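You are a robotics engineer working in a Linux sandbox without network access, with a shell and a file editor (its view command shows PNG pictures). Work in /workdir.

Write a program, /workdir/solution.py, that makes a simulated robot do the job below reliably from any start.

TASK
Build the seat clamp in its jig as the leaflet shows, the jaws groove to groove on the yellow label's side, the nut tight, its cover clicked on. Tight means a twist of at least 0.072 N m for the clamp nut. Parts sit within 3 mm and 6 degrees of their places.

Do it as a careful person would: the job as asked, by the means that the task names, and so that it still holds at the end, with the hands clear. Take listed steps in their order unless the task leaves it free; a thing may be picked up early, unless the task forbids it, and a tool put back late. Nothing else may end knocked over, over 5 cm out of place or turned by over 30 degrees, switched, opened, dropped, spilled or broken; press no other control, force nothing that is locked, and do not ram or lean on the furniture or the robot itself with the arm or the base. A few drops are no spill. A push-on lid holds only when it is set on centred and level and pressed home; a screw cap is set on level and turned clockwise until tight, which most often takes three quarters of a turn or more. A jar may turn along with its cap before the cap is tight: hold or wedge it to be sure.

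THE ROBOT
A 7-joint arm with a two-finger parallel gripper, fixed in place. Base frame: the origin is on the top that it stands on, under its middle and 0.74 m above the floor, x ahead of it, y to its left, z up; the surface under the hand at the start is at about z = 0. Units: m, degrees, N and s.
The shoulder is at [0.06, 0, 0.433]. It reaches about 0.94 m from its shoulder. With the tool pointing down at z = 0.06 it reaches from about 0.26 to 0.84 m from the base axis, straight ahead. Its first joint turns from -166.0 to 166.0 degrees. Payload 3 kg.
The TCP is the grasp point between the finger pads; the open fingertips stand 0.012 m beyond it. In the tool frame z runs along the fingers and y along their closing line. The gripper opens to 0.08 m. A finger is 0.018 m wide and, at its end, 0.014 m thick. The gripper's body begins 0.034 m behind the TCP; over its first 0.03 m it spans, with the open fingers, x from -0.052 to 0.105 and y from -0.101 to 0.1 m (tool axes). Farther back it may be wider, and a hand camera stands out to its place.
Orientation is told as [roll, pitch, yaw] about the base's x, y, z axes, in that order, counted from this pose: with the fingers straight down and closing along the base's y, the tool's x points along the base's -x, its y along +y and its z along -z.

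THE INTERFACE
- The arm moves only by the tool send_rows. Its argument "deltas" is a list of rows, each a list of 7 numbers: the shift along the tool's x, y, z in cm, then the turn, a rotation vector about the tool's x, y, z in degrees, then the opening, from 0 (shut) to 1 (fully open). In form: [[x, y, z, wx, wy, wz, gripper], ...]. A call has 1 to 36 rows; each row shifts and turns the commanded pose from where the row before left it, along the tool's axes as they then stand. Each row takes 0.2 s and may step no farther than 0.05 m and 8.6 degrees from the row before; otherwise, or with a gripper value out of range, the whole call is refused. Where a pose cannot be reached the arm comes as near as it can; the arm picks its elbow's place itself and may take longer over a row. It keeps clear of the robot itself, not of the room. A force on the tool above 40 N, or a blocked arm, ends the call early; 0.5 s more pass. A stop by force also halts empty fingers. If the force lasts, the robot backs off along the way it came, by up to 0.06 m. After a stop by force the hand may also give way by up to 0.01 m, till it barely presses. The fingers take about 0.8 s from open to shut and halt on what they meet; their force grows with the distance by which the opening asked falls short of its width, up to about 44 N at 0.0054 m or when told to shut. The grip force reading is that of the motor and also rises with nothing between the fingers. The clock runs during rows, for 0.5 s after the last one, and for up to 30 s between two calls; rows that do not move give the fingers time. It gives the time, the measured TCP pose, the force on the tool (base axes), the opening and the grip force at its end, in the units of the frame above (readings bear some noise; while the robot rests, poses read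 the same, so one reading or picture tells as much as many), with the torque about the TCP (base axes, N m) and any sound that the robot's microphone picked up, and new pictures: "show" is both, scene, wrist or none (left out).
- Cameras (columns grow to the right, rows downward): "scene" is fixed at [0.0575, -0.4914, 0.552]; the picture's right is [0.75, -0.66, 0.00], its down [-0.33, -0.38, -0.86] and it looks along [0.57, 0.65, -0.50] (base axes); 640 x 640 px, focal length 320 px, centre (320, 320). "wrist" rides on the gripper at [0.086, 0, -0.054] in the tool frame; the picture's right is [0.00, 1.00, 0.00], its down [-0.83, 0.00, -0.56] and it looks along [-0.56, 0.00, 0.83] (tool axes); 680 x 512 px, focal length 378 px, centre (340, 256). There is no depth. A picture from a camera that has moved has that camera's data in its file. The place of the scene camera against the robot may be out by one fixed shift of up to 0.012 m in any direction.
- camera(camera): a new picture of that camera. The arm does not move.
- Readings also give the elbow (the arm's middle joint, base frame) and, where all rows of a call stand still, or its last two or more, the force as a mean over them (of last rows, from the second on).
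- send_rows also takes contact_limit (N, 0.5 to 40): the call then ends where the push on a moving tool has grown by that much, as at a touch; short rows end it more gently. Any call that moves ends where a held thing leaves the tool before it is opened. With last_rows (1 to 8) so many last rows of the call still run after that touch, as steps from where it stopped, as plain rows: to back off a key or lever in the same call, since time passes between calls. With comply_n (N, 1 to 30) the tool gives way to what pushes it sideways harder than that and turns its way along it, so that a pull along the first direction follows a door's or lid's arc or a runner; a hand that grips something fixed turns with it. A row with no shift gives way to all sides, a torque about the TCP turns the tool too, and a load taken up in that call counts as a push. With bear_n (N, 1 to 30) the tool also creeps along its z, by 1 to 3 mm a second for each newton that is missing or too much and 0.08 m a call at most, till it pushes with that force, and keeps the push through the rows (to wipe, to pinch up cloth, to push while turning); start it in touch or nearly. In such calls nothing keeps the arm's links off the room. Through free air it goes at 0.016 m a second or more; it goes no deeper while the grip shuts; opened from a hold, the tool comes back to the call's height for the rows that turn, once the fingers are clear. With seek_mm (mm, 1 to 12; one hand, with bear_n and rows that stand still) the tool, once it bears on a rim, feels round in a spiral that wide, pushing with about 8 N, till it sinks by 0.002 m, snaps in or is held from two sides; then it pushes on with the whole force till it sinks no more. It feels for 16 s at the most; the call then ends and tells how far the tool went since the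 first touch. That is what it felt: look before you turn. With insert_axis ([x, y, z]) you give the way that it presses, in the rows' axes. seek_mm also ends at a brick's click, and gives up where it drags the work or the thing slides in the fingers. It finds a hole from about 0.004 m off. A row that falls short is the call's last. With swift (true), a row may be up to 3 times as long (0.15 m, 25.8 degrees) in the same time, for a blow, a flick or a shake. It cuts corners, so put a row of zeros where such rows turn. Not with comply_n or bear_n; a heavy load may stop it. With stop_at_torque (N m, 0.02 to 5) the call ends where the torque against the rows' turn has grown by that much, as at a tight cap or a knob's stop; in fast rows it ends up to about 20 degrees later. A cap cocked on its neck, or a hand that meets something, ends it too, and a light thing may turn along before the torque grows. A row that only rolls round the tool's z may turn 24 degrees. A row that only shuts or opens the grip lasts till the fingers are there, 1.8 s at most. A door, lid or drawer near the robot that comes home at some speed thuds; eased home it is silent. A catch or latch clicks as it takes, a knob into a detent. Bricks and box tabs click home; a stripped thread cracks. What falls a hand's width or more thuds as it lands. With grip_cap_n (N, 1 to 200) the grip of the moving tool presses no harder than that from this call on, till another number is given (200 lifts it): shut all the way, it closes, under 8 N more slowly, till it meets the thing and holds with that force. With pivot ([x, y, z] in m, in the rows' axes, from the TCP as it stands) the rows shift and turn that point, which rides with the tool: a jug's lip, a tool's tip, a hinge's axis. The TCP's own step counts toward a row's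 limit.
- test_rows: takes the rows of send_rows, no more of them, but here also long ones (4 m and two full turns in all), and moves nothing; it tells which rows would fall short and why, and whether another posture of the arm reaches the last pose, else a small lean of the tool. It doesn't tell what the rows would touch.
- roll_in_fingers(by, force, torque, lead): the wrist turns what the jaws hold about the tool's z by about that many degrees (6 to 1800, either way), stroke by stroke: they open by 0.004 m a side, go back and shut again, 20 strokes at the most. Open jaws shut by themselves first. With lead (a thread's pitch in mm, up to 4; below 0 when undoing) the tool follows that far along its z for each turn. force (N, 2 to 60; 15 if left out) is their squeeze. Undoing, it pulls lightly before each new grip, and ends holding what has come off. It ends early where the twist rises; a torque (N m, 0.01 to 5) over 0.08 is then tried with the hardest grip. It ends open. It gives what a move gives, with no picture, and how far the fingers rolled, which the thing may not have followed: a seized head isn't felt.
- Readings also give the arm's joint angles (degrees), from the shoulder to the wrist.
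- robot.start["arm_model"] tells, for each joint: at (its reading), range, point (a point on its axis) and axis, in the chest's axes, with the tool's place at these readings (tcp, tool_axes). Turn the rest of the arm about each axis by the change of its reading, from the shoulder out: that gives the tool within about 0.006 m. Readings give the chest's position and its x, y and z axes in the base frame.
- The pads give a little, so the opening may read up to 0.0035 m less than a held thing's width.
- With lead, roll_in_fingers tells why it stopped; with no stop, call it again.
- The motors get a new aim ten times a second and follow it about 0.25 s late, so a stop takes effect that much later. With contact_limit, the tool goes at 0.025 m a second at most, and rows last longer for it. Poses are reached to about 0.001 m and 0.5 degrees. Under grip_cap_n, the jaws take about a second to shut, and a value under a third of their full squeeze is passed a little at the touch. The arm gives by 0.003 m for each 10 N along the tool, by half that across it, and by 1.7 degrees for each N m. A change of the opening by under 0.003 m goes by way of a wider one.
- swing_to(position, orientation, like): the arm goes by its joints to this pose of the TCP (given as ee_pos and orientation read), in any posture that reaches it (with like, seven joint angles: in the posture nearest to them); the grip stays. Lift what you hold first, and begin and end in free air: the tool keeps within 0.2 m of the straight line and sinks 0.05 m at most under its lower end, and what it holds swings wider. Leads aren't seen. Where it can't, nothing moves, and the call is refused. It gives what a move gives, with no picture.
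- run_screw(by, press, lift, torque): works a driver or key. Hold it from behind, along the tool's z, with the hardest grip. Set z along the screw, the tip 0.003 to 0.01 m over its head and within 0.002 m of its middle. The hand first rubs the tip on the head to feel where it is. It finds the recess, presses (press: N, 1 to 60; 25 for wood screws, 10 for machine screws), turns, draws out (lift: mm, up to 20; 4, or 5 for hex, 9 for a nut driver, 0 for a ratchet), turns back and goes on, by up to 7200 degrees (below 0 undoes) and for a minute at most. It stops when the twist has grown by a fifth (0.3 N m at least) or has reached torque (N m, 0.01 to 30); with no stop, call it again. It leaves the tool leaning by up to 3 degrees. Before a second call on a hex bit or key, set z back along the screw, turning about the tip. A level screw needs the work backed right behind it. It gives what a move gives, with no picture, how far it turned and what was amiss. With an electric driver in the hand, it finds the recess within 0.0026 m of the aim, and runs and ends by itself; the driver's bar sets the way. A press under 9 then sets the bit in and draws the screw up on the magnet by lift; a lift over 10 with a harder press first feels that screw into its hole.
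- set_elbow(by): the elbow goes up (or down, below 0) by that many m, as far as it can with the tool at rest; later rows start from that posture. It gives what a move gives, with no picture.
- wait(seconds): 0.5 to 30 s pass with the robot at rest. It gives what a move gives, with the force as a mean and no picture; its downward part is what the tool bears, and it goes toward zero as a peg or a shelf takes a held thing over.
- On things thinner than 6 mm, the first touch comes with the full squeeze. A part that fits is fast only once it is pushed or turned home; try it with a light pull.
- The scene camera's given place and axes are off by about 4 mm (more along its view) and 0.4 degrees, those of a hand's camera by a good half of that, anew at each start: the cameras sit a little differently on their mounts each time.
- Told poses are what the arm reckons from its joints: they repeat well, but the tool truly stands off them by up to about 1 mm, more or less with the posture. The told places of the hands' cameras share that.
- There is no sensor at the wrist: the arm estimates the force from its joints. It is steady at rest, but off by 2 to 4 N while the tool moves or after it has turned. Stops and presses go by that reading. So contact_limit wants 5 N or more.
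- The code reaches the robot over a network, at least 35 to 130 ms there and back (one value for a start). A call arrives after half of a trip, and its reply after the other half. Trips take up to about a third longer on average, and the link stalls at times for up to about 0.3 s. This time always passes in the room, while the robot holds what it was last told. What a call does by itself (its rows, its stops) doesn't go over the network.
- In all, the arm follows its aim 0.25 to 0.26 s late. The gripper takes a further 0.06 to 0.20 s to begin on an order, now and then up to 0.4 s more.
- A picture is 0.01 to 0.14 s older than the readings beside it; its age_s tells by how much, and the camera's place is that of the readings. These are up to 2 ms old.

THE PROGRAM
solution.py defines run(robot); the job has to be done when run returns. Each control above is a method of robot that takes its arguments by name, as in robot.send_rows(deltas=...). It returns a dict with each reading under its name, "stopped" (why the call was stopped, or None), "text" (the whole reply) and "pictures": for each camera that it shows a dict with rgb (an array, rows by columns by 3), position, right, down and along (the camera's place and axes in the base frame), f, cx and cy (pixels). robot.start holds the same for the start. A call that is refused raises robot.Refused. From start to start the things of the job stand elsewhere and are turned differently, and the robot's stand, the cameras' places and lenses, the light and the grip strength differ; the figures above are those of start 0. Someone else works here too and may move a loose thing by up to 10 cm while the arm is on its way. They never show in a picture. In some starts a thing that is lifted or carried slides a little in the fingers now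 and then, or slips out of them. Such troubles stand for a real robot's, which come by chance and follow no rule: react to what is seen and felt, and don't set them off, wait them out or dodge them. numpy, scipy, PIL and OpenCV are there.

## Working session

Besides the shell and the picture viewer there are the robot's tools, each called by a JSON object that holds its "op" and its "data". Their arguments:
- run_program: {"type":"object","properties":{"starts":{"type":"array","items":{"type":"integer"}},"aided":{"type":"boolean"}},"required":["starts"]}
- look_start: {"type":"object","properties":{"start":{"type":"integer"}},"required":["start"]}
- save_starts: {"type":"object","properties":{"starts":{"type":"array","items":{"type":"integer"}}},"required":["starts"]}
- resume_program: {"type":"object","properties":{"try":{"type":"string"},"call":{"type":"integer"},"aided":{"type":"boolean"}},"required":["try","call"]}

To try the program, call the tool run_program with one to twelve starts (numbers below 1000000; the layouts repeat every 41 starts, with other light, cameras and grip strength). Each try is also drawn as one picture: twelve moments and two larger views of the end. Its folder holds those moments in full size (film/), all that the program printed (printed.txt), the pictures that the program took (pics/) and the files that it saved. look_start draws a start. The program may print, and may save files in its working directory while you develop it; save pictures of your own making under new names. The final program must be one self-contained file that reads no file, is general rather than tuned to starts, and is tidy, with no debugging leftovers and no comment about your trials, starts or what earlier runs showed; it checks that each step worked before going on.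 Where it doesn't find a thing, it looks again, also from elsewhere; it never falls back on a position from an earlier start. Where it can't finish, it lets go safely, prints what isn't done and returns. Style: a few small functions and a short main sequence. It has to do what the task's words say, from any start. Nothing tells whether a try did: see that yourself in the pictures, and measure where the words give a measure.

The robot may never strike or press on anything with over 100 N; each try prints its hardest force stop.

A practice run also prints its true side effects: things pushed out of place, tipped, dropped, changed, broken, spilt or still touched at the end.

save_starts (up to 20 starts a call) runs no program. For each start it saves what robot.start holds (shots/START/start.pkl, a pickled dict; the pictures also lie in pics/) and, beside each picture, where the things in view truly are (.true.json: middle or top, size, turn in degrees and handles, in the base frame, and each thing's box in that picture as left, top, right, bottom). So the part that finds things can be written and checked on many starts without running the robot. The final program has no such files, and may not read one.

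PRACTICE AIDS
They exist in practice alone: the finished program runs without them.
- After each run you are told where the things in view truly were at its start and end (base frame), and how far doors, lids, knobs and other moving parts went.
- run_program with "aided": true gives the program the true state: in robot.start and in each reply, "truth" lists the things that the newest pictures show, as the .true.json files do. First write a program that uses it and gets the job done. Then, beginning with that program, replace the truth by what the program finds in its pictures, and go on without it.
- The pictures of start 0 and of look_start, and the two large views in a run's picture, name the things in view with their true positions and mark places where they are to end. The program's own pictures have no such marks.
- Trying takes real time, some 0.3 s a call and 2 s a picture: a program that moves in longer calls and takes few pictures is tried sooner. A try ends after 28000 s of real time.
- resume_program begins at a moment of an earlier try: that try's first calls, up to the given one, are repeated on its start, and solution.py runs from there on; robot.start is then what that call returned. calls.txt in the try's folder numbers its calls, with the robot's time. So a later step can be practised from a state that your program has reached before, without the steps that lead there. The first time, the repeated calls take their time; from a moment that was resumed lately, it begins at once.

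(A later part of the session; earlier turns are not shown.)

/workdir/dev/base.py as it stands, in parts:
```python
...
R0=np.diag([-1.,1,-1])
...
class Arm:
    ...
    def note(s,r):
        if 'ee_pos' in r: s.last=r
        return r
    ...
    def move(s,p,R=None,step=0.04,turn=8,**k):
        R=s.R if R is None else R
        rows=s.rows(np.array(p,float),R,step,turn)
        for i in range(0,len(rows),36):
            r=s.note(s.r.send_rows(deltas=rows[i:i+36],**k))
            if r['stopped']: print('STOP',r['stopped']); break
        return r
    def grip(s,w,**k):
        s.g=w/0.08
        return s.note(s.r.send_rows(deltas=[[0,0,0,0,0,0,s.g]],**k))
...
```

View /workdir/dev/m1.png

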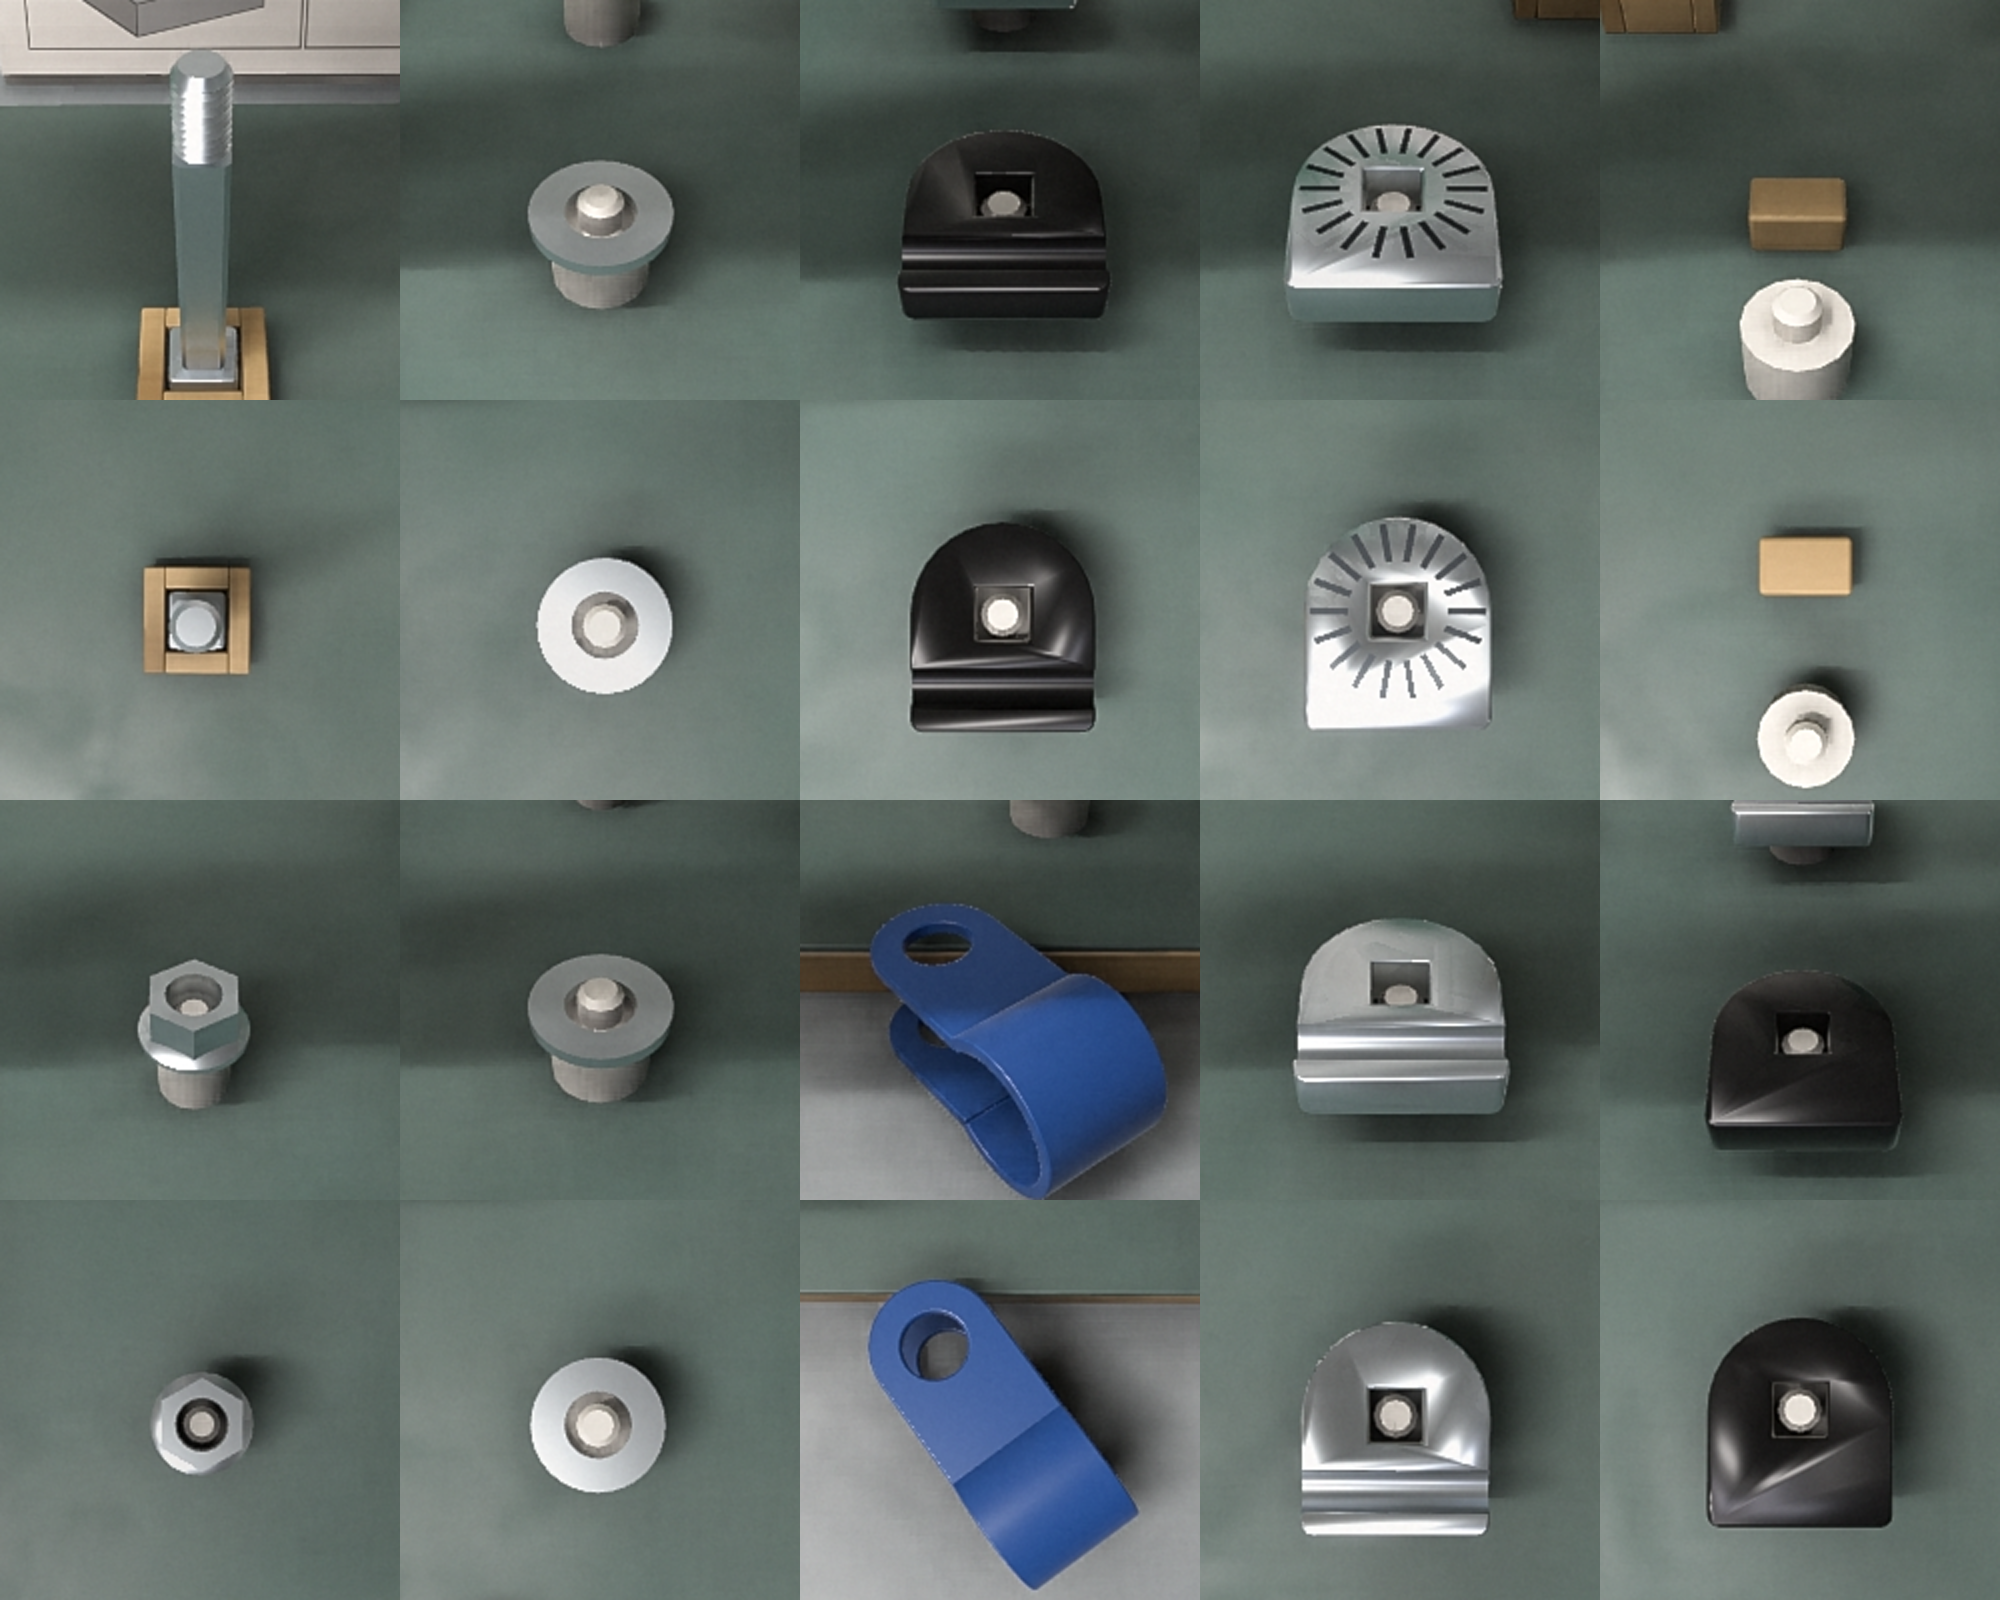

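View /workdir/dev/m2.png

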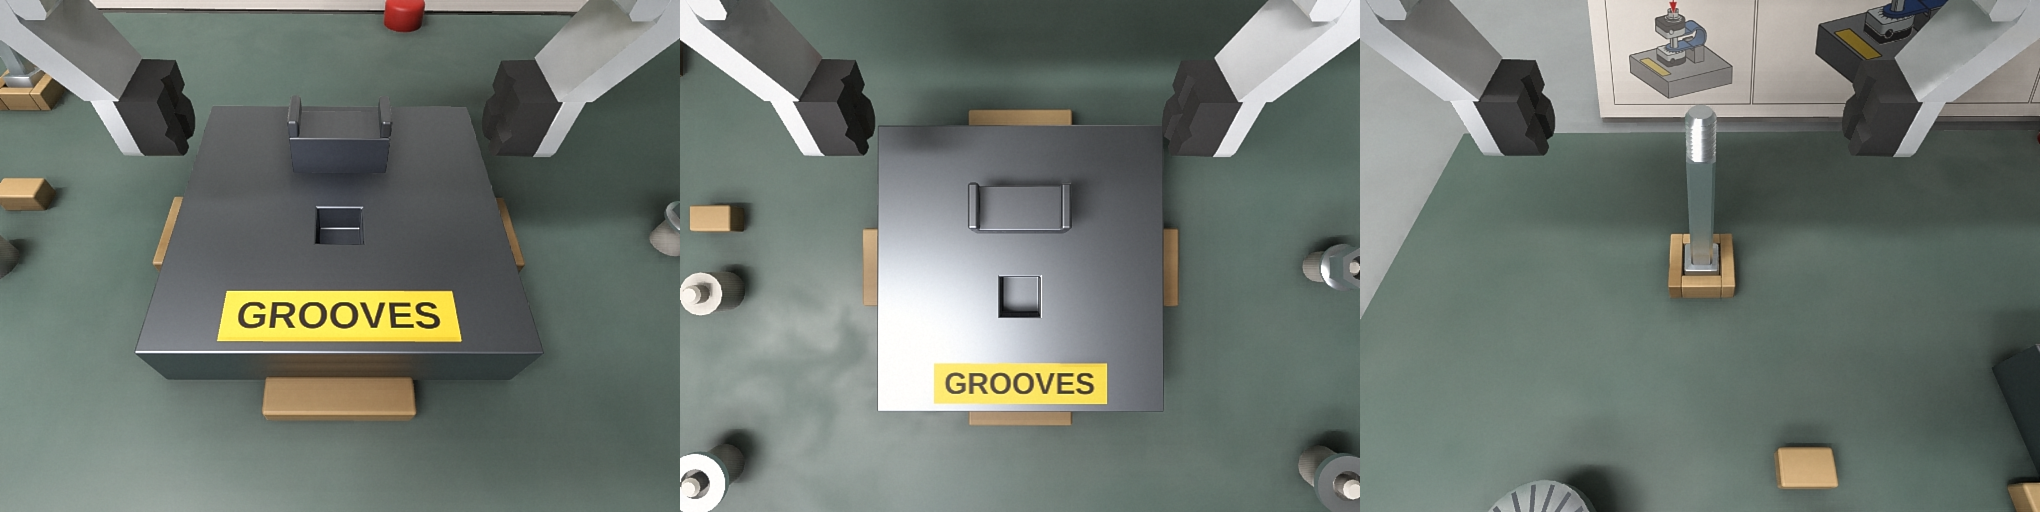

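```bash
cd /workdir; cat > dev/t3.py <<'E'
def run(robot):
    a=Arm(robot)
    def pr(k,r): print(k,r['t'],r['ee_pos'],r['orientation'],r['force'],r['wrist_torque'],r['width'])
    Z=lambda n:[[0,0,0,0,0,0,a.g]]*n
    for tgt in ([0.225,0.5,0.15],[0.143,0.69,0.15],[0.143,0.31,0.12]):
        r=a.move(tgt,R0); pr('move',r)
        for i in range(2): pr(' zero',a.note(robot.send_rows(deltas=Z(1))))
        pr(' wait',a.note(robot.wait(seconds=2)))
        for i in range(3): pr(' fix',a.move(tgt,R0))
        for i in range(3): pr(' x+0.3',a.note(robot.send_rows(deltas=[[-0.03,0,0,0,0,0,1]])))
        pr(' down',a.note(robot.send_rows(deltas=[[0,0,0.5,0,0,0,1]]*8)))
        pr(' zero',a.note(robot.send_rows(deltas=Z(2))))
        pr(' up',a.note(robot.send_rows(deltas=[[0,0,-2,0,0,0,1]]*2+Z(2))))
    print({k:v for k,v in r.items() if k not in('truth','text')})
    a.move([0.26,0.535,0.10],R0)
    ims=[]
    for w in (0.08,0.05,0.03,0.013,0.0):
        r=a.grip(w,show='wrist'); pr('grip',r); print(r['grip_force']); ims.append(r['pictures']['wrist']['rgb'][::-1,::-1,::-1][:256])
    cv2.imwrite('f.png',np.vstack(ims))
    a.move([0.26,0.535,0.055],R0)
    r=a.move([0.26,0.535,0.035],R0,step=0.002,contact_limit=5); print(r['text'])
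    r=robot.wait(seconds=1); print(r['text']); print(r.keys())
E
cat dev/base.py dev/t3.py > solution.py
```

```text
(no output)
```

{"op": "run_program", "data": {"starts": [3], "aided": true}}

```text
start 3: the program ran to its end; ended at 57 s after 48 calls; force stops 0; side effects: clamp jig is still touched; picture: runs/005_start3/film.png
truly, at the start (base frame, m): square bolt middle [0.315, 0.65, 0.049], turned -90.0 degrees; washer middle [0.145, 0.62, 0.025], turned -90.0 degrees; black jaw middle [0.143, 0.69, 0.028], turned -90.0 degrees; silver jaw middle [0.223, 0.69, 0.028], turned 90.0 degrees; post band middle [0.082, 0.39, 0.012], turned 127.0 degrees; silver jaw middle [0.223, 0.31, 0.028], turned -90.0 degrees; black jaw middle [0.143, 0.31, 0.028], turned 90.0 degrees; washer middle [0.145, 0.38, 0.025], turned -90.0 degrees; clamp nut middle [0.225, 0.38, 0.028], turned -90.0 degrees; nut cover middle [0.393, 0.461, 0.019], turned 137.0 degrees; clamp jig middle [0.225, 0.5, 0.033], turned -90.0 degrees; clamp work board middle [0.255, 0.5, 0.015], turned -90.0 degrees; clamp leaflet middle [0.523, 0.499, 0.133], turned -90.0 degrees
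truly, at the end (base frame, m): square bolt middle [0.315, 0.65, 0.049], turned -90.0 degrees; post band middle [0.082, 0.39, 0.012], turned 127.0 degrees; silver jaw middle [0.223, 0.31, 0.028], turned -90.0 degrees; black jaw middle [0.143, 0.31, 0.028], turned 90.0 degrees; nut cover middle [0.393, 0.461, 0.019], turned 137.0 degrees; clamp work board middle [0.255, 0.5, 0.015], turned -90.0 degrees; clamp jig middle [0.225, 0.5, 0.033], turned -90.0 degrees; clamp leaflet middle [0.523, 0.499, 0.133], turned -90.0 degrees; yellow cloth middle [0.276, 0.982, 0.018], its own corners [[0.16, 0.944, 0.001], [0.251, 0.977, 0.001], [0.394, 1.076, 0.001], [0.287, 0.936, 0.055]], 21% lying open
0, 0.2, 2.5] [0.01, -0.15, 0.13] 0.08
 zero 44.1 [0.1438, 0.3101, 0.0795] [0.1, 0.0, 0.0] [-1.2, -0.2, 2.4] [0.05, -0.21, 0.11] 0.08
 up 45.5 [0.1436, 0.3099, 0.1196] [0.1, 0.0, 0.0] [-0.4, 0.6, -1.0] [0.04, -0.11, 0.07] 0.08
{'stopped': None, 't': 32.3, 'ee_pos': [0.1439, 0.3088, 0.1186], 'orientation': [0.2, 0.1, 0.0], 'force': [-1.6, 1.0, 0.4], 'wrist_torque': [-0.15, -0.25, 0.12], 'width': 0.08, 'grip_force': 0.2, 'joint angles': [73.8, 16.4, -0.8, 166.4, -6.6, -3.0, 79.6], 'elbow': [0.1079, 0.161, 0.7129], "joints allow a turn about the tool's z of": [100.0, -340.0], 'chest position': [0.0002, 0.0001, 0.4331], 'chest axes': [[1.0, 0.0, 0.0], [0.0, 1.0, 0.0], [0.0, 0.0, 1.0]], 'pictures': {}}
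grip 48.4 [0.2598, 0.5355, 0.099] [-0.3, -0.1, 0.0] [-0.9, 0.1, 0.8] [-0.04, -0.08, 0.06] 0.08
0.1
grip 49.5 [0.2598, 0.5355, 0.0989] [-0.3, -0.1, 0.0] [-0.9, 0.0, 0.7] [-0.06, -0.11, 0.08] 0.05
0.1
grip 50.5 [0.2598, 0.5355, 0.0989] [-0.3, -0.1, 0.0] [-0.7, 0.0, 0.9] [-0.05, -0.09, 0.08] 0.03
0.0
grip 51.6 [0.2598, 0.5355, 0.0989] [-0.3, -0.1, 0.0] [-0.7, 0.2, 0.7] [-0.04, -0.08, 0.07] 0.013
0.1
grip 52.6 [0.2598, 0.5355, 0.0989] [-0.3, -0.1, 0.0] [-0.6, 0.1, 0.7] [-0.02, -0.07, 0.06] 0.0
18.7
STOP stopped in row 7: the force on the tool changed by as much as was asked; the commanded pose now lies on the row's line, as far along as the tool got
t: 55.6
ee_pos: [0.2597, 0.536, 0.0457]
orientation: [0.0, 0.1, 0.0]
force: [-1.6, 0.5, 0.2]
wrist_torque: [-0.11, -0.17, 0.03]
width: 0.0
grip_force: 18.6
joint angles: [67.3, 46.3, 1.8, 115.4, -3.8, 18.4, 72.2]
elbow: [0.1679, 0.264, 0.5921]
joints allow a turn about the tool's z of: [90.0, -320.0]
chest position: [0.0002, 0.0001, 0.4331]
chest axes: [[1.0, 0.0, 0.0], [0.0, 1.0, 0.0], [0.0, 0.0, 1.0]]
stopped in row 7: the force on the tool changed by as much as was asked; the commanded pose now lies on the row's line, as far along as the tool got
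t: 57.1
ee_pos: [0.2597, 0.536, 0.0457]
orientation: [0.0, 0.1, 0.0]
force: [-1.6, 0.5, -0.2]
mean force: [-1.64, 0.47, -0.03]
wrist_torque: [-0.12, -0.17, 0.07]
width: 0.0
grip_force: 19.0
joint angles: [67.3, 46.3, 1.8, 115.4, -3.8, 18.4, 72.2]
elbow: [0.1679, 0.264, 0.5921]
chest position: [0.0002, 0.0001, 0.4331]
chest axes: [[1.0, 0.0, 0.0], [0.0, 1.0, 0.0], [0.0, 0.0, 1.0]]
dict_keys(['stopped', 'text', 't', 'ee_pos', 'orientation', 'force', 'mean force', 'wrist_torque', 'width', 'grip_force', 'joint angles', 'elbow', 'chest position', 'chest axes', 'truth', 'pictures'])
```

```bash
cd /workdir; head -39 runs/005_start3/printed.txt
```

```text
move 1.6 [0.2247, 0.5005, 0.1499] [-0.2, 0.1, 0.0] [-0.5, -0.9, 1.6] [0.13, -0.1, 0.08] 0.08
 zero 2.3 [0.2246, 0.5002, 0.1499] [-0.1, 0.0, 0.0] [-0.1, -0.9, 1.2] [0.13, -0.03, 0.08] 0.08
 zero 3.1 [0.2246, 0.5002, 0.1499] [-0.1, 0.0, 0.0] [-0.2, -0.8, 1.1] [0.11, -0.04, 0.06] 0.08
 wait 5.6 [0.2246, 0.5002, 0.1499] [-0.1, 0.0, 0.0] [-0.3, -0.7, 1.3] [0.12, -0.05, 0.05] 0.08
 fix 6.4 [0.2246, 0.5002, 0.1499] [-0.1, 0.0, 0.0] [-0.2, -0.6, 1.1] [0.15, -0.04, 0.09] 0.08
 fix 7.2 [0.2256, 0.5003, 0.15] [-0.1, 0.0, 0.0] [-0.9, -0.9, 0.9] [0.14, -0.14, 0.08] 0.08
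 fix 7.9 [0.225, 0.4991, 0.1501] [0.4, 0.2, 0.0] [-0.9, -0.1, 1.1] [0.09, -0.23, 0.09] 0.08
 x+0.3 8.7 [0.225, 0.499, 0.1499] [0.4, 0.2, 0.0] [-1.0, 0.0, 1.2] [0.09, -0.22, 0.09] 0.08
 x+0.3 9.4 [0.2258, 0.4992, 0.1498] [0.4, 0.2, 0.0] [-1.2, -0.2, 0.9] [0.08, -0.32, 0.04] 0.08
 x+0.3 10.2 [0.2257, 0.4992, 0.1498] [0.4, 0.2, 0.0] [-1.2, -0.2, 0.9] [0.09, -0.33, 0.04] 0.08
 down 12.3 [0.226, 0.4997, 0.1099] [0.4, 0.2, 0.0] [-0.5, 0.8, 1.9] [-0.04, -0.21, 0.13] 0.08
 zero 13.3 [0.226, 0.4997, 0.1101] [0.4, 0.2, 0.0] [-0.7, 0.6, 1.7] [-0.06, -0.22, 0.15] 0.08
 up 14.7 [0.2261, 0.4995, 0.15] [0.4, 0.2, 0.0] [-1.2, -0.1, -0.6] [0.13, -0.3, 0.07] 0.08
move 16.4 [0.1421, 0.6897, 0.1496] [0.0, -0.3, -0.1] [0.3, -0.9, 0.7] [0.07, -0.08, 0.21] 0.08
 zero 17.2 [0.1422, 0.6896, 0.1498] [0.0, -0.3, 0.0] [0.0, 0.3, 0.5] [-0.13, -0.07, 0.12] 0.08
 zero 17.9 [0.1423, 0.6896, 0.1498] [0.0, -0.3, 0.0] [0.1, 0.1, 0.4] [-0.1, -0.07, 0.14] 0.08
 wait 20.5 [0.1423, 0.6896, 0.1499] [0.0, -0.3, 0.0] [-0.1, -0.3, 0.2] [-0.06, -0.07, 0.16] 0.08
 fix 21.2 [0.1435, 0.6902, 0.1498] [-0.1, 0.2, -0.1] [-0.3, -0.5, 0.5] [-0.03, -0.07, 0.05] 0.08
 fix 22.0 [0.1435, 0.6901, 0.1496] [-0.1, 0.2, 0.0] [-0.5, -0.3, 0.5] [-0.05, -0.07, 0.09] 0.08
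 fix 22.8 [0.1421, 0.6896, 0.1507] [0.0, -0.3, 0.0] [-1.1, -0.8, -0.5] [-0.01, -0.16, 0.01] 0.08
 x+0.3 23.5 [0.1421, 0.6897, 0.1507] [0.0, -0.3, 0.0] [-1.1, -0.8, -0.4] [0.0, -0.16, 0.05] 0.08
 x+0.3 24.3 [0.1433, 0.69, 0.1509] [0.0, -0.3, -0.1] [-1.2, -1.1, 0.0] [0.03, -0.26, 0.01] 0.08
 x+0.3 25.0 [0.1432, 0.69, 0.1507] [0.0, -0.3, 0.0] [-1.3, -1.1, 0.3] [0.0, -0.26, 0.03] 0.08
 down 27.2 [0.1434, 0.6902, 0.11] [0.0, -0.3, 0.0] [-0.8, -0.1, 1.2] [0.05, -0.18, 0.0] 0.08
 zero 28.1 [0.1434, 0.6901, 0.1103] [0.0, -0.3, 0.0] [-0.7, 0.0, 1.0] [0.04, -0.14, -0.02] 0.08
 up 29.5 [0.1432, 0.6897, 0.1507] [0.0, -0.3, 0.0] [-1.7, -0.3, 0.1] [0.06, -0.16, 0.09] 0.08
move 32.3 [0.1439, 0.3088, 0.1186] [0.2, 0.1, 0.0] [-1.6, 1.0, 0.4] [-0.15, -0.25, 0.12] 0.08
 zero 33.0 [0.1439, 0.3092, 0.1187] [0.1, 0.0, 0.0] [-1.3, 0.8, 0.5] [-0.13, -0.27, 0.09] 0.08
 zero 33.9 [0.1439, 0.3092, 0.1186] [0.1, 0.0, 0.0] [-1.3, 0.8, 0.5] [-0.12, -0.24, 0.11] 0.08
 wait 36.5 [0.1439, 0.3092, 0.1187] [0.1, 0.0, 0.0] [-1.5, 0.6, 0.5] [-0.09, -0.26, 0.09] 0.08
 fix 37.3 [0.1435, 0.3109, 0.1201] [0.1, 0.0, 0.0] [-1.0, -0.3, -0.2] [0.07, -0.28, 0.07] 0.08
 fix 38.0 [0.1426, 0.3093, 0.1203] [0.1, 0.0, 0.0] [-1.0, 1.0, -0.1] [-0.07, -0.2, 0.1] 0.08
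 fix 38.8 [0.1433, 0.3109, 0.1192] [0.1, 0.0, 0.0] [-1.5, 0.3, 0.5] [-0.01, -0.28, 0.12] 0.08
 x+0.3 39.5 [0.143, 0.3106, 0.1196] [0.1, 0.0, 0.0] [-1.1, 0.2, 0.5] [0.01, -0.22, 0.12] 0.08
 x+0.3 40.3 [0.143, 0.3106, 0.1196] [0.1, 0.0, 0.0] [-1.0, 0.4, 0.5] [-0.01, -0.19, 0.1] 0.08
 x+0.3 41.0 [0.1439, 0.3109, 0.1193] [0.1, 0.0, 0.0] [-1.4, 0.2, 0.9] [0.01, -0.26, 0.11] 0.08
 down 43.2 [0.1437, 0.3101, 0.0793] [0.1, 0.0, 0.1] [-1.0, 0.2, 2.5] [0.01, -0.15, 0.13] 0.08
 zero 44.1 [0.1438, 0.3101, 0.0795] [0.1, 0.0, 0.0] [-1.2, -0.2, 2.4] [0.05, -0.21, 0.11] 0.08
 up 45.5 [0.1436, 0.3099, 0.1196] [0.1, 0.0, 0.0] [-0.4, 0.6, -1.0] [0.04, -0.11, 0.07] 0.08
```

View /workdir/runs/005_start3/f.png

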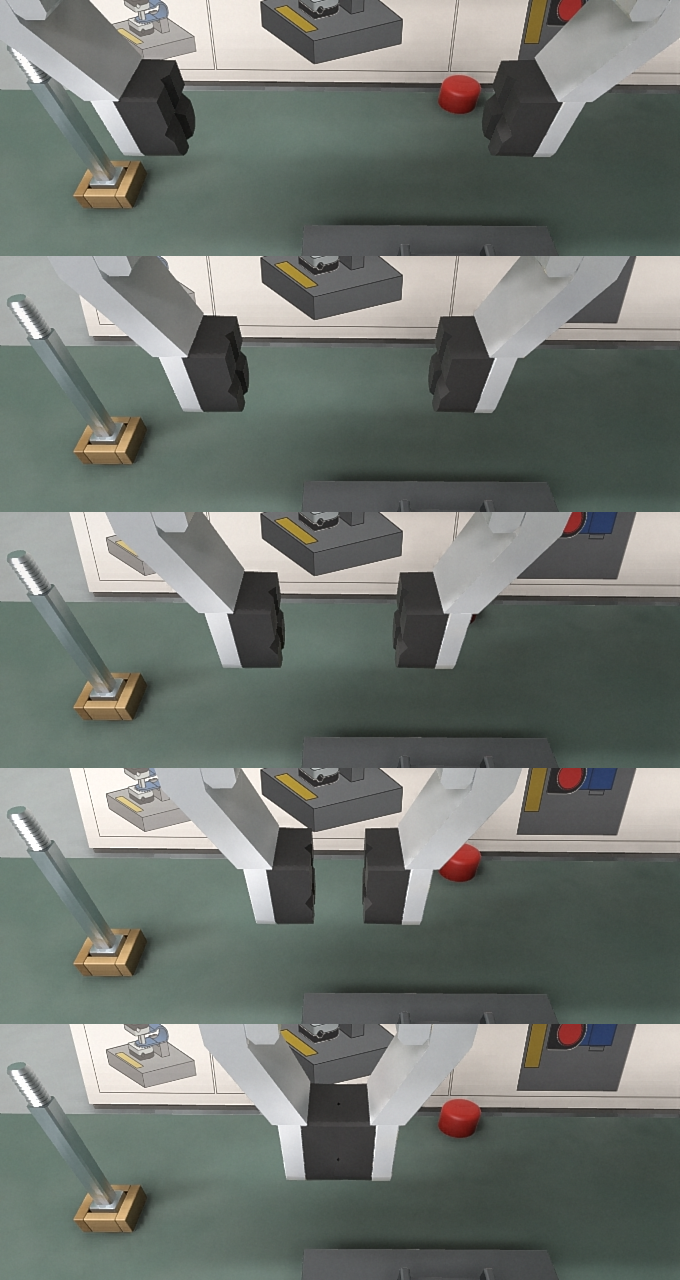

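```bash
cd /workdir; cat > dev/base.py <<'E'
import numpy as np, cv2, json
from scipy.spatial.transform import Rotation as Rot
np.set_printoptions(precision=2,suppress=True,linewidth=200)
R0=np.diag([-1.,1,-1])
def Rz(d): return Rot.from_euler('z',d,degrees=True).as_matrix()
def Ry(d): return Rot.from_euler('y',d,degrees=True).as_matrix()
def Rx(d): return Rot.from_euler('x',d,degrees=True).as_matrix()
CAMP=np.array([0.086,0,-0.054]); CAMA=np.array([-0.56,0,0.8285])
class Arm:
    def __init__(s,robot):
        s.r=robot; s.last=robot.start; s.g=min(1,robot.start['width']/0.08); s.cp=s.p; s.cR=s.R
        if robot.start['grip_force']>3: s.g=0
    def note(s,r):
        if 'ee_pos' in r: s.last=r
        for k in r:
            if k not in ('stopped','text','t','ee_pos','orientation','force','mean force','wrist_torque','width','grip_force','joint angles','elbow','chest position','chest axes','truth','pictures','taken',"joints allow a turn about the tool's z of"): print('   ##',k,r[k])
        return r
    def sync(s): s.cp=s.p; s.cR=s.R
    @property
    def p(s): return np.array(s.last['ee_pos'])
    @property
    def R(s): return Rot.from_euler('xyz',s.last['orientation'],degrees=True).as_matrix()@R0
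    def rows(s,p,R=None,step=0.04,turn=8):
        p=np.array(p,float); R=s.cR if R is None else R
        p0=s.cp; Rs=s.cR
        rv=Rot.from_matrix(Rs.T@R).as_rotvec()
        n=int(max(1,np.ceil(np.linalg.norm(p-p0)/step),np.ceil(np.degrees(np.linalg.norm(rv))/turn)))
        out=[]
        for i in range(n):
            Ri=Rs@Rot.from_rotvec(rv*i/n).as_matrix()
            out.append([*(Ri.T@(p-p0)/n*100),*np.degrees(rv/n),s.g])
        s.cp=p; s.cR=R
        return [[float(v) for v in r] for r in out]
    def move(s,p,R=None,step=0.04,turn=8,rest=0,**k):
        p0=s.cp
        rows=s.rows(p,R,step,turn)+[[0,0,0,0,0,0,s.g]]*rest
        for i in range(0,len(rows),36):
            r=s.note(s.r.send_rows(deltas=rows[i:i+36],**k))
            if r['stopped']:
                print('   STOP',r['stopped'])
                d=s.cp-p0; d/=np.linalg.norm(d)+1e-12; s.cp=p0+d*(d@(s.p-p0))
                break
        return r
    def grip(s,w,**k):
        s.g=w/0.08
        return s.note(s.r.send_rows(deltas=[[0,0,0,0,0,0,s.g]],**k))
    def look(s,target,R,dist,off=(0,0,0)):
        p=np.array(target)-R@(CAMP+dist*CAMA+np.array(off))
        s.move(p,R)
        return s.r.camera(camera='wrist')
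    def pr(s,k):
        r=s.last; print(k,r['t'],'p',s.p*1000,'err',(s.p-s.cp)*1000,np.degrees(Rot.from_matrix(s.R@s.cR.T).as_rotvec()),'F',r['force'],'w',r['width'],r['grip_force'])
E
cat > dev/t3.py <<'E'
def run(robot):
    a=Arm(robot)
    for tgt in ([0.225,0.5,0.15],[0.143,0.69,0.15],[0.143,0.31,0.12]):
        tgt=np.array(tgt)
        a.move(tgt+[0,0,0.03],R0); a.pr('move')
        a.move(tgt,R0,step=0.015,rest=1); a.pr('down')
        aim=tgt.copy()
        for i in range(4):
            aim=aim+(tgt-a.p)
            rows=a.rows(aim+[0,0,0.005])+a.rows(aim)+[[0]*6+[1]]
            a.note(robot.send_rows(deltas=rows)); a.pr('  hop')
        for i in range(8):
            a.move(a.cp+[0.0002,0,0]); a.pr('  x')
        for i in range(8):
            a.move(a.cp-[0.0002,0,0]); a.pr('  -x')
        for i in range(6):
            a.move(a.cp-[0,0,0.002]); a.pr('  dn')
E
cat dev/base.py dev/t3.py > solution.py
```

```text
(no output)
```

{"op": "run_program", "data": {"starts": [3], "aided": true}}

```text
start 3: the program ran to its end; ended at 74 s after 84 calls; force stops 0; side effects: none; picture: runs/006_start3/film.png
truly, at the start (base frame, m): square bolt middle [0.315, 0.65, 0.049], turned -90.0 degrees; washer middle [0.145, 0.62, 0.025], turned -90.0 degrees; black jaw middle [0.143, 0.69, 0.028], turned -90.0 degrees; silver jaw middle [0.223, 0.69, 0.028], turned 90.0 degrees; post band middle [0.082, 0.39, 0.012], turned 127.0 degrees; silver jaw middle [0.223, 0.31, 0.028], turned -90.0 degrees; black jaw middle [0.143, 0.31, 0.028], turned 90.0 degrees; washer middle [0.145, 0.38, 0.025], turned -90.0 degrees; clamp nut middle [0.225, 0.38, 0.028], turned -90.0 degrees; nut cover middle [0.393, 0.461, 0.019], turned 137.0 degrees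; clamp jig middle [0.225, 0.5, 0.033], turned -90.0 degrees; clamp work board middle [0.255, 0.5, 0.015], turned -90.0 degrees; clamp leaflet middle [0.523, 0.499, 0.133], turned -90.0 degrees
truly, at the end (base frame, m): square bolt middle [0.315, 0.65, 0.049], turned -90.0 degrees; silver jaw middle [0.223, 0.69, 0.028], turned 90.0 degrees; post band middle [0.082, 0.39, 0.012], turned 127.0 degrees; silver jaw middle [0.223, 0.31, 0.028], turned -90.0 degrees; black jaw middle [0.143, 0.31, 0.028], turned 90.0 degrees; washer middle [0.145, 0.38, 0.025], turned -90.0 degrees; clamp nut middle [0.225, 0.38, 0.028], turned -90.0 degrees; nut cover middle [0.393, 0.461, 0.019], turned 137.0 degrees; clamp jig middle [0.225, 0.5, 0.033], turned -90.0 degrees; clamp work board middle [0.255, 0.5, 0.015], turned -90.0 degrees; clamp leaflet middle [0.523, 0.499, 0.133], turned -90.0 degrees
 0.08 0.1
  hop 54.4 p [142.9 310.4 119.5] err [ 0.  -0.3  0.2] [-0.1  0.   0. ] F [-1.1, 0.5, 0.8] w 0.08 0.1
  hop 55.6 p [142.9 310.5 120. ] err [-0.1  0.2  0.2] [-0.1  0.   0. ] F [-0.9, -0.1, 0.6] w 0.08 0.1
  hop 56.8 p [143.  309.4 120.4] err [-0.1 -0.4  0.6] [-0.1  0.   0. ] F [-0.5, 0.1, 0.5] w 0.08 0.0
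  x 57.5 p [143.  309.4 120.4] err [-0.3 -0.4  0.6] [-0.1  0.   0. ] F [-0.4, 0.1, 0.5] w 0.08 0.2
  x 58.3 p [144.  309.5 120.6] err [ 0.5 -0.3  0.8] [-0.1  0.   0. ] F [-0.6, 0.2, 0.6] w 0.08 0.1
  x 59.1 p [144.  309.4 120.6] err [ 0.3 -0.4  0.8] [-0.1  0.   0. ] F [-0.5, 0.2, 0.6] w 0.08 0.0
  x 59.8 p [144.  309.5 120.6] err [ 0.1 -0.3  0.8] [-0.1  0.   0. ] F [-0.4, 0.3, 0.5] w 0.08 0.2
  x 60.7 p [144.  309.4 120.6] err [-0.1 -0.4  0.8] [-0.1  0.   0. ] F [-0.3, 0.2, 0.6] w 0.08 0.0
  x 61.4 p [144.  309.4 120.6] err [-0.3 -0.4  0.8] [-0.1  0.   0. ] F [-0.4, 0.3, 0.6] w 0.08 0.0
  x 62.2 p [145.1 310.  120.6] err [0.6 0.2 0.8] [-0.1  0.   0. ] F [-0.7, -0.1, 0.5] w 0.08 0.1
  x 63.0 p [145.  309.9 120.6] err [0.3 0.1 0.8] [-0.1  0.   0. ] F [-0.7, 0.0, 0.6] w 0.08 0.1
  -x 63.7 p [145.  309.9 120.6] err [0.5 0.1 0.8] [-0.1  0.   0. ] F [-0.6, 0.0, 0.6] w 0.08 0.1
  -x 64.5 p [145.  309.9 120.6] err [0.7 0.1 0.8] [-0.1  0.   0. ] F [-0.5, 0.1, 0.6] w 0.08 0.0
  -x 65.3 p [143.8 309.6 120.6] err [-0.3 -0.2  0.8] [-0.1  0.   0. ] F [0.0, -0.1, 1.1] w 0.08 0.1
  -x 66.0 p [143.9 309.7 120.7] err [ 0.  -0.1  0.9] [-0.1  0.   0. ] F [-0.2, -0.1, 1.1] w 0.08 0.1
  -x 66.8 p [143.9 309.7 120.6] err [ 0.2 -0.1  0.8] [-0.1  0.   0. ] F [-0.2, 0.0, 1.1] w 0.08 0.0
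  -x 67.5 p [143.9 309.7 120.6] err [ 0.4 -0.1  0.8] [-0.1  0.   0. ] F [-0.2, -0.1, 1.2] w 0.08 0.1
  -x 68.3 p [143.9 309.7 120.6] err [ 0.6 -0.1  0.8] [-0.1  0.   0. ] F [-0.1, -0.2, 1.3] w 0.08 0.0
  -x 69.1 p [142.8 309.3 120.7] err [-0.3 -0.5  0.9] [-0.1  0.   0. ] F [0.3, -0.4, 1.4] w 0.08 0.2
  dn 69.8 p [142.9 309.3 118.4] err [-0.2 -0.5  0.6] [-0.1  0.   0. ] F [-0.6, 0.0, 1.4] w 0.08 0.1
  dn 70.6 p [143.2 309.4 116.4] err [ 0.1 -0.4  0.6] [-0.1  0.   0. ] F [-0.4, 0.0, 1.5] w 0.08 0.0
  dn 71.3 p [143.1 309.5 114.3] err [ 0.  -0.3  0.5] [-0.1  0.   0. ] F [-1.2, 0.0, 1.9] w 0.08 0.1
  dn 72.1 p [143.  309.6 112.2] err [-0.1 -0.2  0.4] [-0.1  0.   0. ] F [-1.2, -0.1, 2.4] w 0.08 0.1
  dn 72.9 p [143.1 309.3 110.3] err [ 0.  -0.5  0.5] [-0.1  0.   0. ] F [-1.3, -0.3, 1.9] w 0.08 0.0
  dn 73.6 p [143.2 309.5 108.1] err [ 0.1 -0.3  0.3] [-0.1  0.   0. ] F [-1.0, 0.1, 1.9] w 0.08 0.0
```

```bash
cd /workdir; cat $(ls -d runs/* | tail -1)/printed.txt | sed 's/ F .*//'
```

```text
move 1.4 p [225.3 501.  180.4] err [0.3 1.  0.4] [-0.2  0.1  0. ]
down 2.5 p [225.2 499.9 150.1] err [ 0.2 -0.1  0.1] [-0.1  0.   0. ]
  hop 3.7 p [224.9 500.3 150. ] err [0.1 0.2 0.1] [-0.1  0.   0. ]
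  hop 4.8 p [224.9 500.5 149.6] err [-0.   0.7 -0.3] [-0.1  0.   0. ]
  hop 6.0 p [225.4 499.8 150.1] err [ 0.4  0.5 -0.2] [-0.1  0.   0. ]
  hop 7.2 p [224.6 499.2 149.7] err [-0.  -0.3 -0.5] [-0.1  0.   0. ]
  x 7.9 p [224.6 499.2 149.8] err [-0.2 -0.3 -0.4] [-0.1  0.   0. ]
  x 8.7 p [224.6 499.2 149.8] err [-0.4 -0.3 -0.4] [-0.1  0.   0. ]
  x 9.4 p [225.6 499.9 149.9] err [ 0.4  0.4 -0.3] [-0.1  0.   0. ]
  x 10.2 p [225.6 499.9 150. ] err [ 0.2  0.4 -0.2] [-0.1  0.   0. ]
  x 10.9 p [225.6 499.9 150. ] err [-0.   0.4 -0.2] [-0.1  0.   0. ]
  x 11.8 p [225.6 499.9 150. ] err [-0.2  0.4 -0.2] [-0.1  0.   0. ]
  x 12.6 p [225.6 499.9 150. ] err [-0.4  0.4 -0.2] [-0.1  0.   0. ]
  x 13.4 p [226.9 500.  150. ] err [ 0.7  0.5 -0.2] [-0.1  0.   0. ]
  -x 14.2 p [226.8 500.  150. ] err [ 0.8  0.5 -0.2] [-0.1  0.   0. ]
  -x 15.0 p [225.4 499.6 150. ] err [-0.4  0.1 -0.2] [-0.1  0.   0. ]
  -x 15.7 p [225.5 499.6 150. ] err [-0.1  0.1 -0.2] [-0.1  0.   0. ]
  -x 16.5 p [225.5 499.6 150. ] err [ 0.1  0.1 -0.2] [-0.1  0.   0. ]
  -x 17.2 p [225.5 499.6 150. ] err [ 0.3  0.1 -0.2] [-0.1  0.   0. ]
  -x 18.0 p [225.5 499.6 150. ] err [ 0.5  0.1 -0.2] [-0.1  0.   0. ]
  -x 18.8 p [224.6 499.4 150. ] err [-0.2 -0.1 -0.2] [-0.1  0.   0. ]
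  -x 19.5 p [224.6 499.4 150. ] err [-0.  -0.1 -0.2] [-0.1  0.   0. ]
  dn 20.3 p [224.5 499.3 147.5] err [-0.1 -0.2 -0.7] [-0.1  0.   0. ]
  dn 21.1 p [224.5 499.3 145.3] err [-0.1 -0.2 -0.9] [-0.1  0.   0. ]
  dn 21.8 p [224.8 499.5 144.3] err [ 0.2 -0.   0.1] [-0.1  0.   0. ]
  dn 22.6 p [224.8 499.6 142.3] err [0.2 0.1 0.1] [-0.1  0.   0. ]
  dn 23.4 p [224.6 499.9 140.2] err [-0.   0.4  0. ] [-0.1  0.   0. ]
  dn 24.1 p [224.9 499.8 137.5] err [ 0.3  0.3 -0.7] [-0.1  0.   0. ]
move 25.9 p [142.6 689.9 180.5] err [-0.4 -0.1  0.5] [-0.3  0.   0. ]
down 27.0 p [142.8 689.6 150.2] err [-0.2 -0.4  0.2] [-0.1  0.   0. ]
  hop 28.2 p [143.1 690.5 150.6] err [-0.1  0.1  0.8] [-0.1  0.   0. ]
  hop 29.3 p [143.6 689.3 149.6] err [ 0.5 -0.6  0.4] [-0.1  0.   0. ]
  hop 30.5 p [142.4 690.8 150.1] err [-0.1  0.2  0.5] [-0.1  0.   0. ]
  hop 31.7 p [143.1 690.3 149.4] err [ 0.   0.5 -0.1] [-0.1  0.   0. ]
  x 32.5 p [143.1 690.2 149.4] err [-0.2  0.4 -0.1] [-0.1  0.   0. ]
  x 33.2 p [143.1 690.2 149.4] err [-0.4  0.4 -0.1] [-0.1  0.   0. ]
  x 34.0 p [143.1 690.2 149.4] err [-0.6  0.4 -0.1] [-0.1  0.   0. ]
  x 34.8 p [144.4 689.4 149.2] err [ 0.5 -0.4 -0.3] [-0.1  0.   0. ]
  x 35.5 p [144.4 689.5 149.3] err [ 0.3 -0.3 -0.2] [-0.1  0.   0. ]
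  x 36.3 p [144.4 689.4 149.3] err [ 0.1 -0.4 -0.2] [-0.1  0.   0. ]
  x 37.0 p [144.4 689.4 149.3] err [-0.1 -0.4 -0.2] [-0.1  0.   0. ]
  x 37.8 p [144.4 689.4 149.3] err [-0.3 -0.4 -0.2] [-0.1  0.   0. ]
  -x 38.5 p [144.4 689.4 149.3] err [-0.1 -0.4 -0.2] [-0.1  0.   0. ]
  -x 39.3 p [144.4 689.4 149.3] err [ 0.1 -0.4 -0.2] [-0.1  0.   0. ]
  -x 40.0 p [144.4 689.4 149.3] err [ 0.3 -0.4 -0.2] [-0.1  0.   0. ]
  -x 40.8 p [144.4 689.4 149.3] err [ 0.5 -0.4 -0.2] [-0.1  0.   0. ]
  -x 41.5 p [144.4 689.4 149.3] err [ 0.7 -0.4 -0.2] [-0.1  0.   0. ]
  -x 42.3 p [143.5 690.1 149.6] err [0.  0.3 0.1] [-0.1  0.   0. ]
  -x 43.1 p [144.  690.  149.7] err [0.7 0.2 0.2] [-0.1  0.   0. ]
  -x 43.8 p [143.  689.7 149.6] err [-0.1 -0.1  0.1] [-0.1  0.   0. ]
  dn 44.6 p [142.9 689.9 148.1] err [-0.2  0.1  0.6] [-0.1  0.   0. ]
  dn 45.4 p [143.  689.8 145.6] err [-0.1  0.   0.1] [-0.1  0.   0. ]
  dn 46.1 p [143.2 689.9 143.5] err [0.1 0.1 0. ] [-0.1  0.   0. ]
  dn 46.9 p [143.  689.8 141.1] err [-0.1  0.  -0.4] [-0.1  0.   0. ]
  dn 47.6 p [143.  689.9 140. ] err [-0.1  0.1  0.5] [-0.1  0.   0. ]
  dn 48.4 p [143.1 689.9 137.8] err [0.  0.1 0.3] [-0.1  0.   0. ]
move 50.9 p [143.  308.9 150.1] err [ 0.  -1.1  0.1] [0.2 0.  0. ]
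down 52.1 p [143.1 309.7 120.3] err [ 0.1 -0.3  0.3] [-0.1  0.   0. ]
  hop 53.3 p [143.  309.6 120.4] err [ 0.1 -0.7  0.7] [-0.1  0.   0. ]
  hop 54.4 p [142.9 310.4 119.5] err [ 0.  -0.3  0.2] [-0.1  0.   0. ]
  hop 55.6 p [142.9 310.5 120. ] err [-0.1  0.2  0.2] [-0.1  0.   0. ]
  hop 56.8 p [143.  309.4 120.4] err [-0.1 -0.4  0.6] [-0.1  0.   0. ]
  x 57.5 p [143.  309.4 120.4] err [-0.3 -0.4  0.6] [-0.1  0.   0. ]
  x 58.3 p [144.  309.5 120.6] err [ 0.5 -0.3  0.8] [-0.1  0.   0. ]
  x 59.1 p [144.  309.4 120.6] err [ 0.3 -0.4  0.8] [-0.1  0.   0. ]
  x 59.8 p [144.  309.5 120.6] err [ 0.1 -0.3  0.8] [-0.1  0.   0. ]
  x 60.7 p [144.  309.4 120.6] err [-0.1 -0.4  0.8] [-0.1  0.   0. ]
  x 61.4 p [144.  309.4 120.6] err [-0.3 -0.4  0.8] [-0.1  0.   0. ]
  x 62.2 p [145.1 310.  120.6] err [0.6 0.2 0.8] [-0.1  0.   0. ]
  x 63.0 p [145.  309.9 120.6] err [0.3 0.1 0.8] [-0.1  0.   0. ]
  -x 63.7 p [145.  309.9 120.6] err [0.5 0.1 0.8] [-0.1  0.   0. ]
  -x 64.5 p [145.  309.9 120.6] err [0.7 0.1 0.8] [-0.1  0.   0. ]
  -x 65.3 p [143.8 309.6 120.6] err [-0.3 -0.2  0.8] [-0.1  0.   0. ]
  -x 66.0 p [143.9 309.7 120.7] err [ 0.  -0.1  0.9] [-0.1  0.   0. ]
  -x 66.8 p [143.9 309.7 120.6] err [ 0.2 -0.1  0.8] [-0.1  0.   0. ]
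  -x 67.5 p [143.9 309.7 120.6] err [ 0.4 -0.1  0.8] [-0.1  0.   0. ]
  -x 68.3 p [143.9 309.7 120.6] err [ 0.6 -0.1  0.8] [-0.1  0.   0. ]
  -x 69.1 p [142.8 309.3 120.7] err [-0.3 -0.5  0.9] [-0.1  0.   0. ]
  dn 69.8 p [142.9 309.3 118.4] err [-0.2 -0.5  0.6] [-0.1  0.   0. ]
  dn 70.6 p [143.2 309.4 116.4] err [ 0.1 -0.4  0.6] [-0.1  0.   0. ]
  dn 71.3 p [143.1 309.5 114.3] err [ 0.  -0.3  0.5] [-0.1  0.   0. ]
  dn 72.1 p [143.  309.6 112.2] err [-0.1 -0.2  0.4] [-0.1  0.   0. ]
  dn 72.9 p [143.1 309.3 110.3] err [ 0.  -0.5  0.5] [-0.1  0.   0. ]
  dn 73.6 p [143.2 309.5 108.1] err [ 0.1 -0.3  0.3] [-0.1  0.   0. ]
```

```bash
cd /workdir; cat > dev/t4.py <<'E'
def run(robot):
    a=Arm(robot)
    B=Rz(-90); O=np.array([0.255,0.5,0])
    W=lambda x,y,z: O+B@np.array([x,y,z])
    RT=B@Rz(90)@R0
    def shot(k,names):
        r=robot.camera(camera='wrist'); cv2.imwrite(f'c_{k}.png',r['pictures']['wrist']['rgb'][::-1,::-1,::-1])
        a.pr(k)
        for t in r['truth']:
            if t['name'] in names and np.linalg.norm(np.array(t['centre'][:2])-a.p[:2])<0.04: print('      ',t['name'],t['centre'],t['yaw'],t['tilt'],t['foot_top_z'])
        return r
    def pick(k,name,p,w,R=RT,H=0.15):
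        a.g=(w+0.014)/0.08
        a.move([*a.cp[:2],H]); a.move([*p[:2],H],R); a.move(p+[0,0,0.02]); a.move(p,step=0.01,rest=1)
        a.grip(0); shot(k+'0',[name]); a.move(p+[0,0,0.015],step=0.005); a.move([*p[:2],H])
    def put(k,name,z0,z1,w,off=(0,0),H=0.15):
        a.move(W(off[0],-0.04+off[1],H),RT); a.move(W(off[0],-0.04+off[1],z0),step=0.015,rest=1); shot(k+'1',[name,'square bolt'])
        a.move(W(off[0],-0.04+off[1],z1),step=0.004,contact_limit=6); shot(k+'2',[name,'square bolt'])
        if w: a.grip(w+0.008); a.move([*a.cp[:2],0.125]); shot(k+'3',[name,'square bolt'])
    pick('bolt','square bolt',W(-0.15,0.06,0.066),0.01); put('bolt','square bolt',0.092,0.076,0.01)
    pick('w1','washer',W(-0.12,-0.11,0.034),0.022); put('w1','washer',0.116,0.072,0.022)
    pick('b1','black jaw',W(-0.19,-0.11,0.036),0.03); put('b1','black jaw',0.118,0.072,0.03)
    pick('s1','silver jaw',W(-0.19,-0.03,0.036),0.03); put('s1','silver jaw',0.118,0.072,0.03)
E
cat dev/base.py dev/t4.py > solution.py
cat > dev/cm.py <<'E'
import cv2,glob,sys,os,numpy as np
d=sorted(glob.glob('runs/*'))[-1] if len(sys.argv)<2 else sys.argv[1]
fs=sorted(glob.glob(d+'/c_*.png'),key=lambda f:(os.path.getmtime(f),f))
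A=[]
for f in fs:
    im=cv2.resize(cv2.imread(f)[20:320,220:460],None,fx=1.3,fy=1.3,interpolation=cv2.INTER_CUBIC); cv2.putText(im,os.path.basename(f),(3,14),0,0.5,(0,255,255),1);A.append(im)
c=6
while len(A)%c:A.append(A[0]*0)
cv2.imwrite('dev/m1.png',np.vstack([np.hstack(A[i:i+c]) for i in range(0,len(A),c)]))
E
```

```text
(no output)
```

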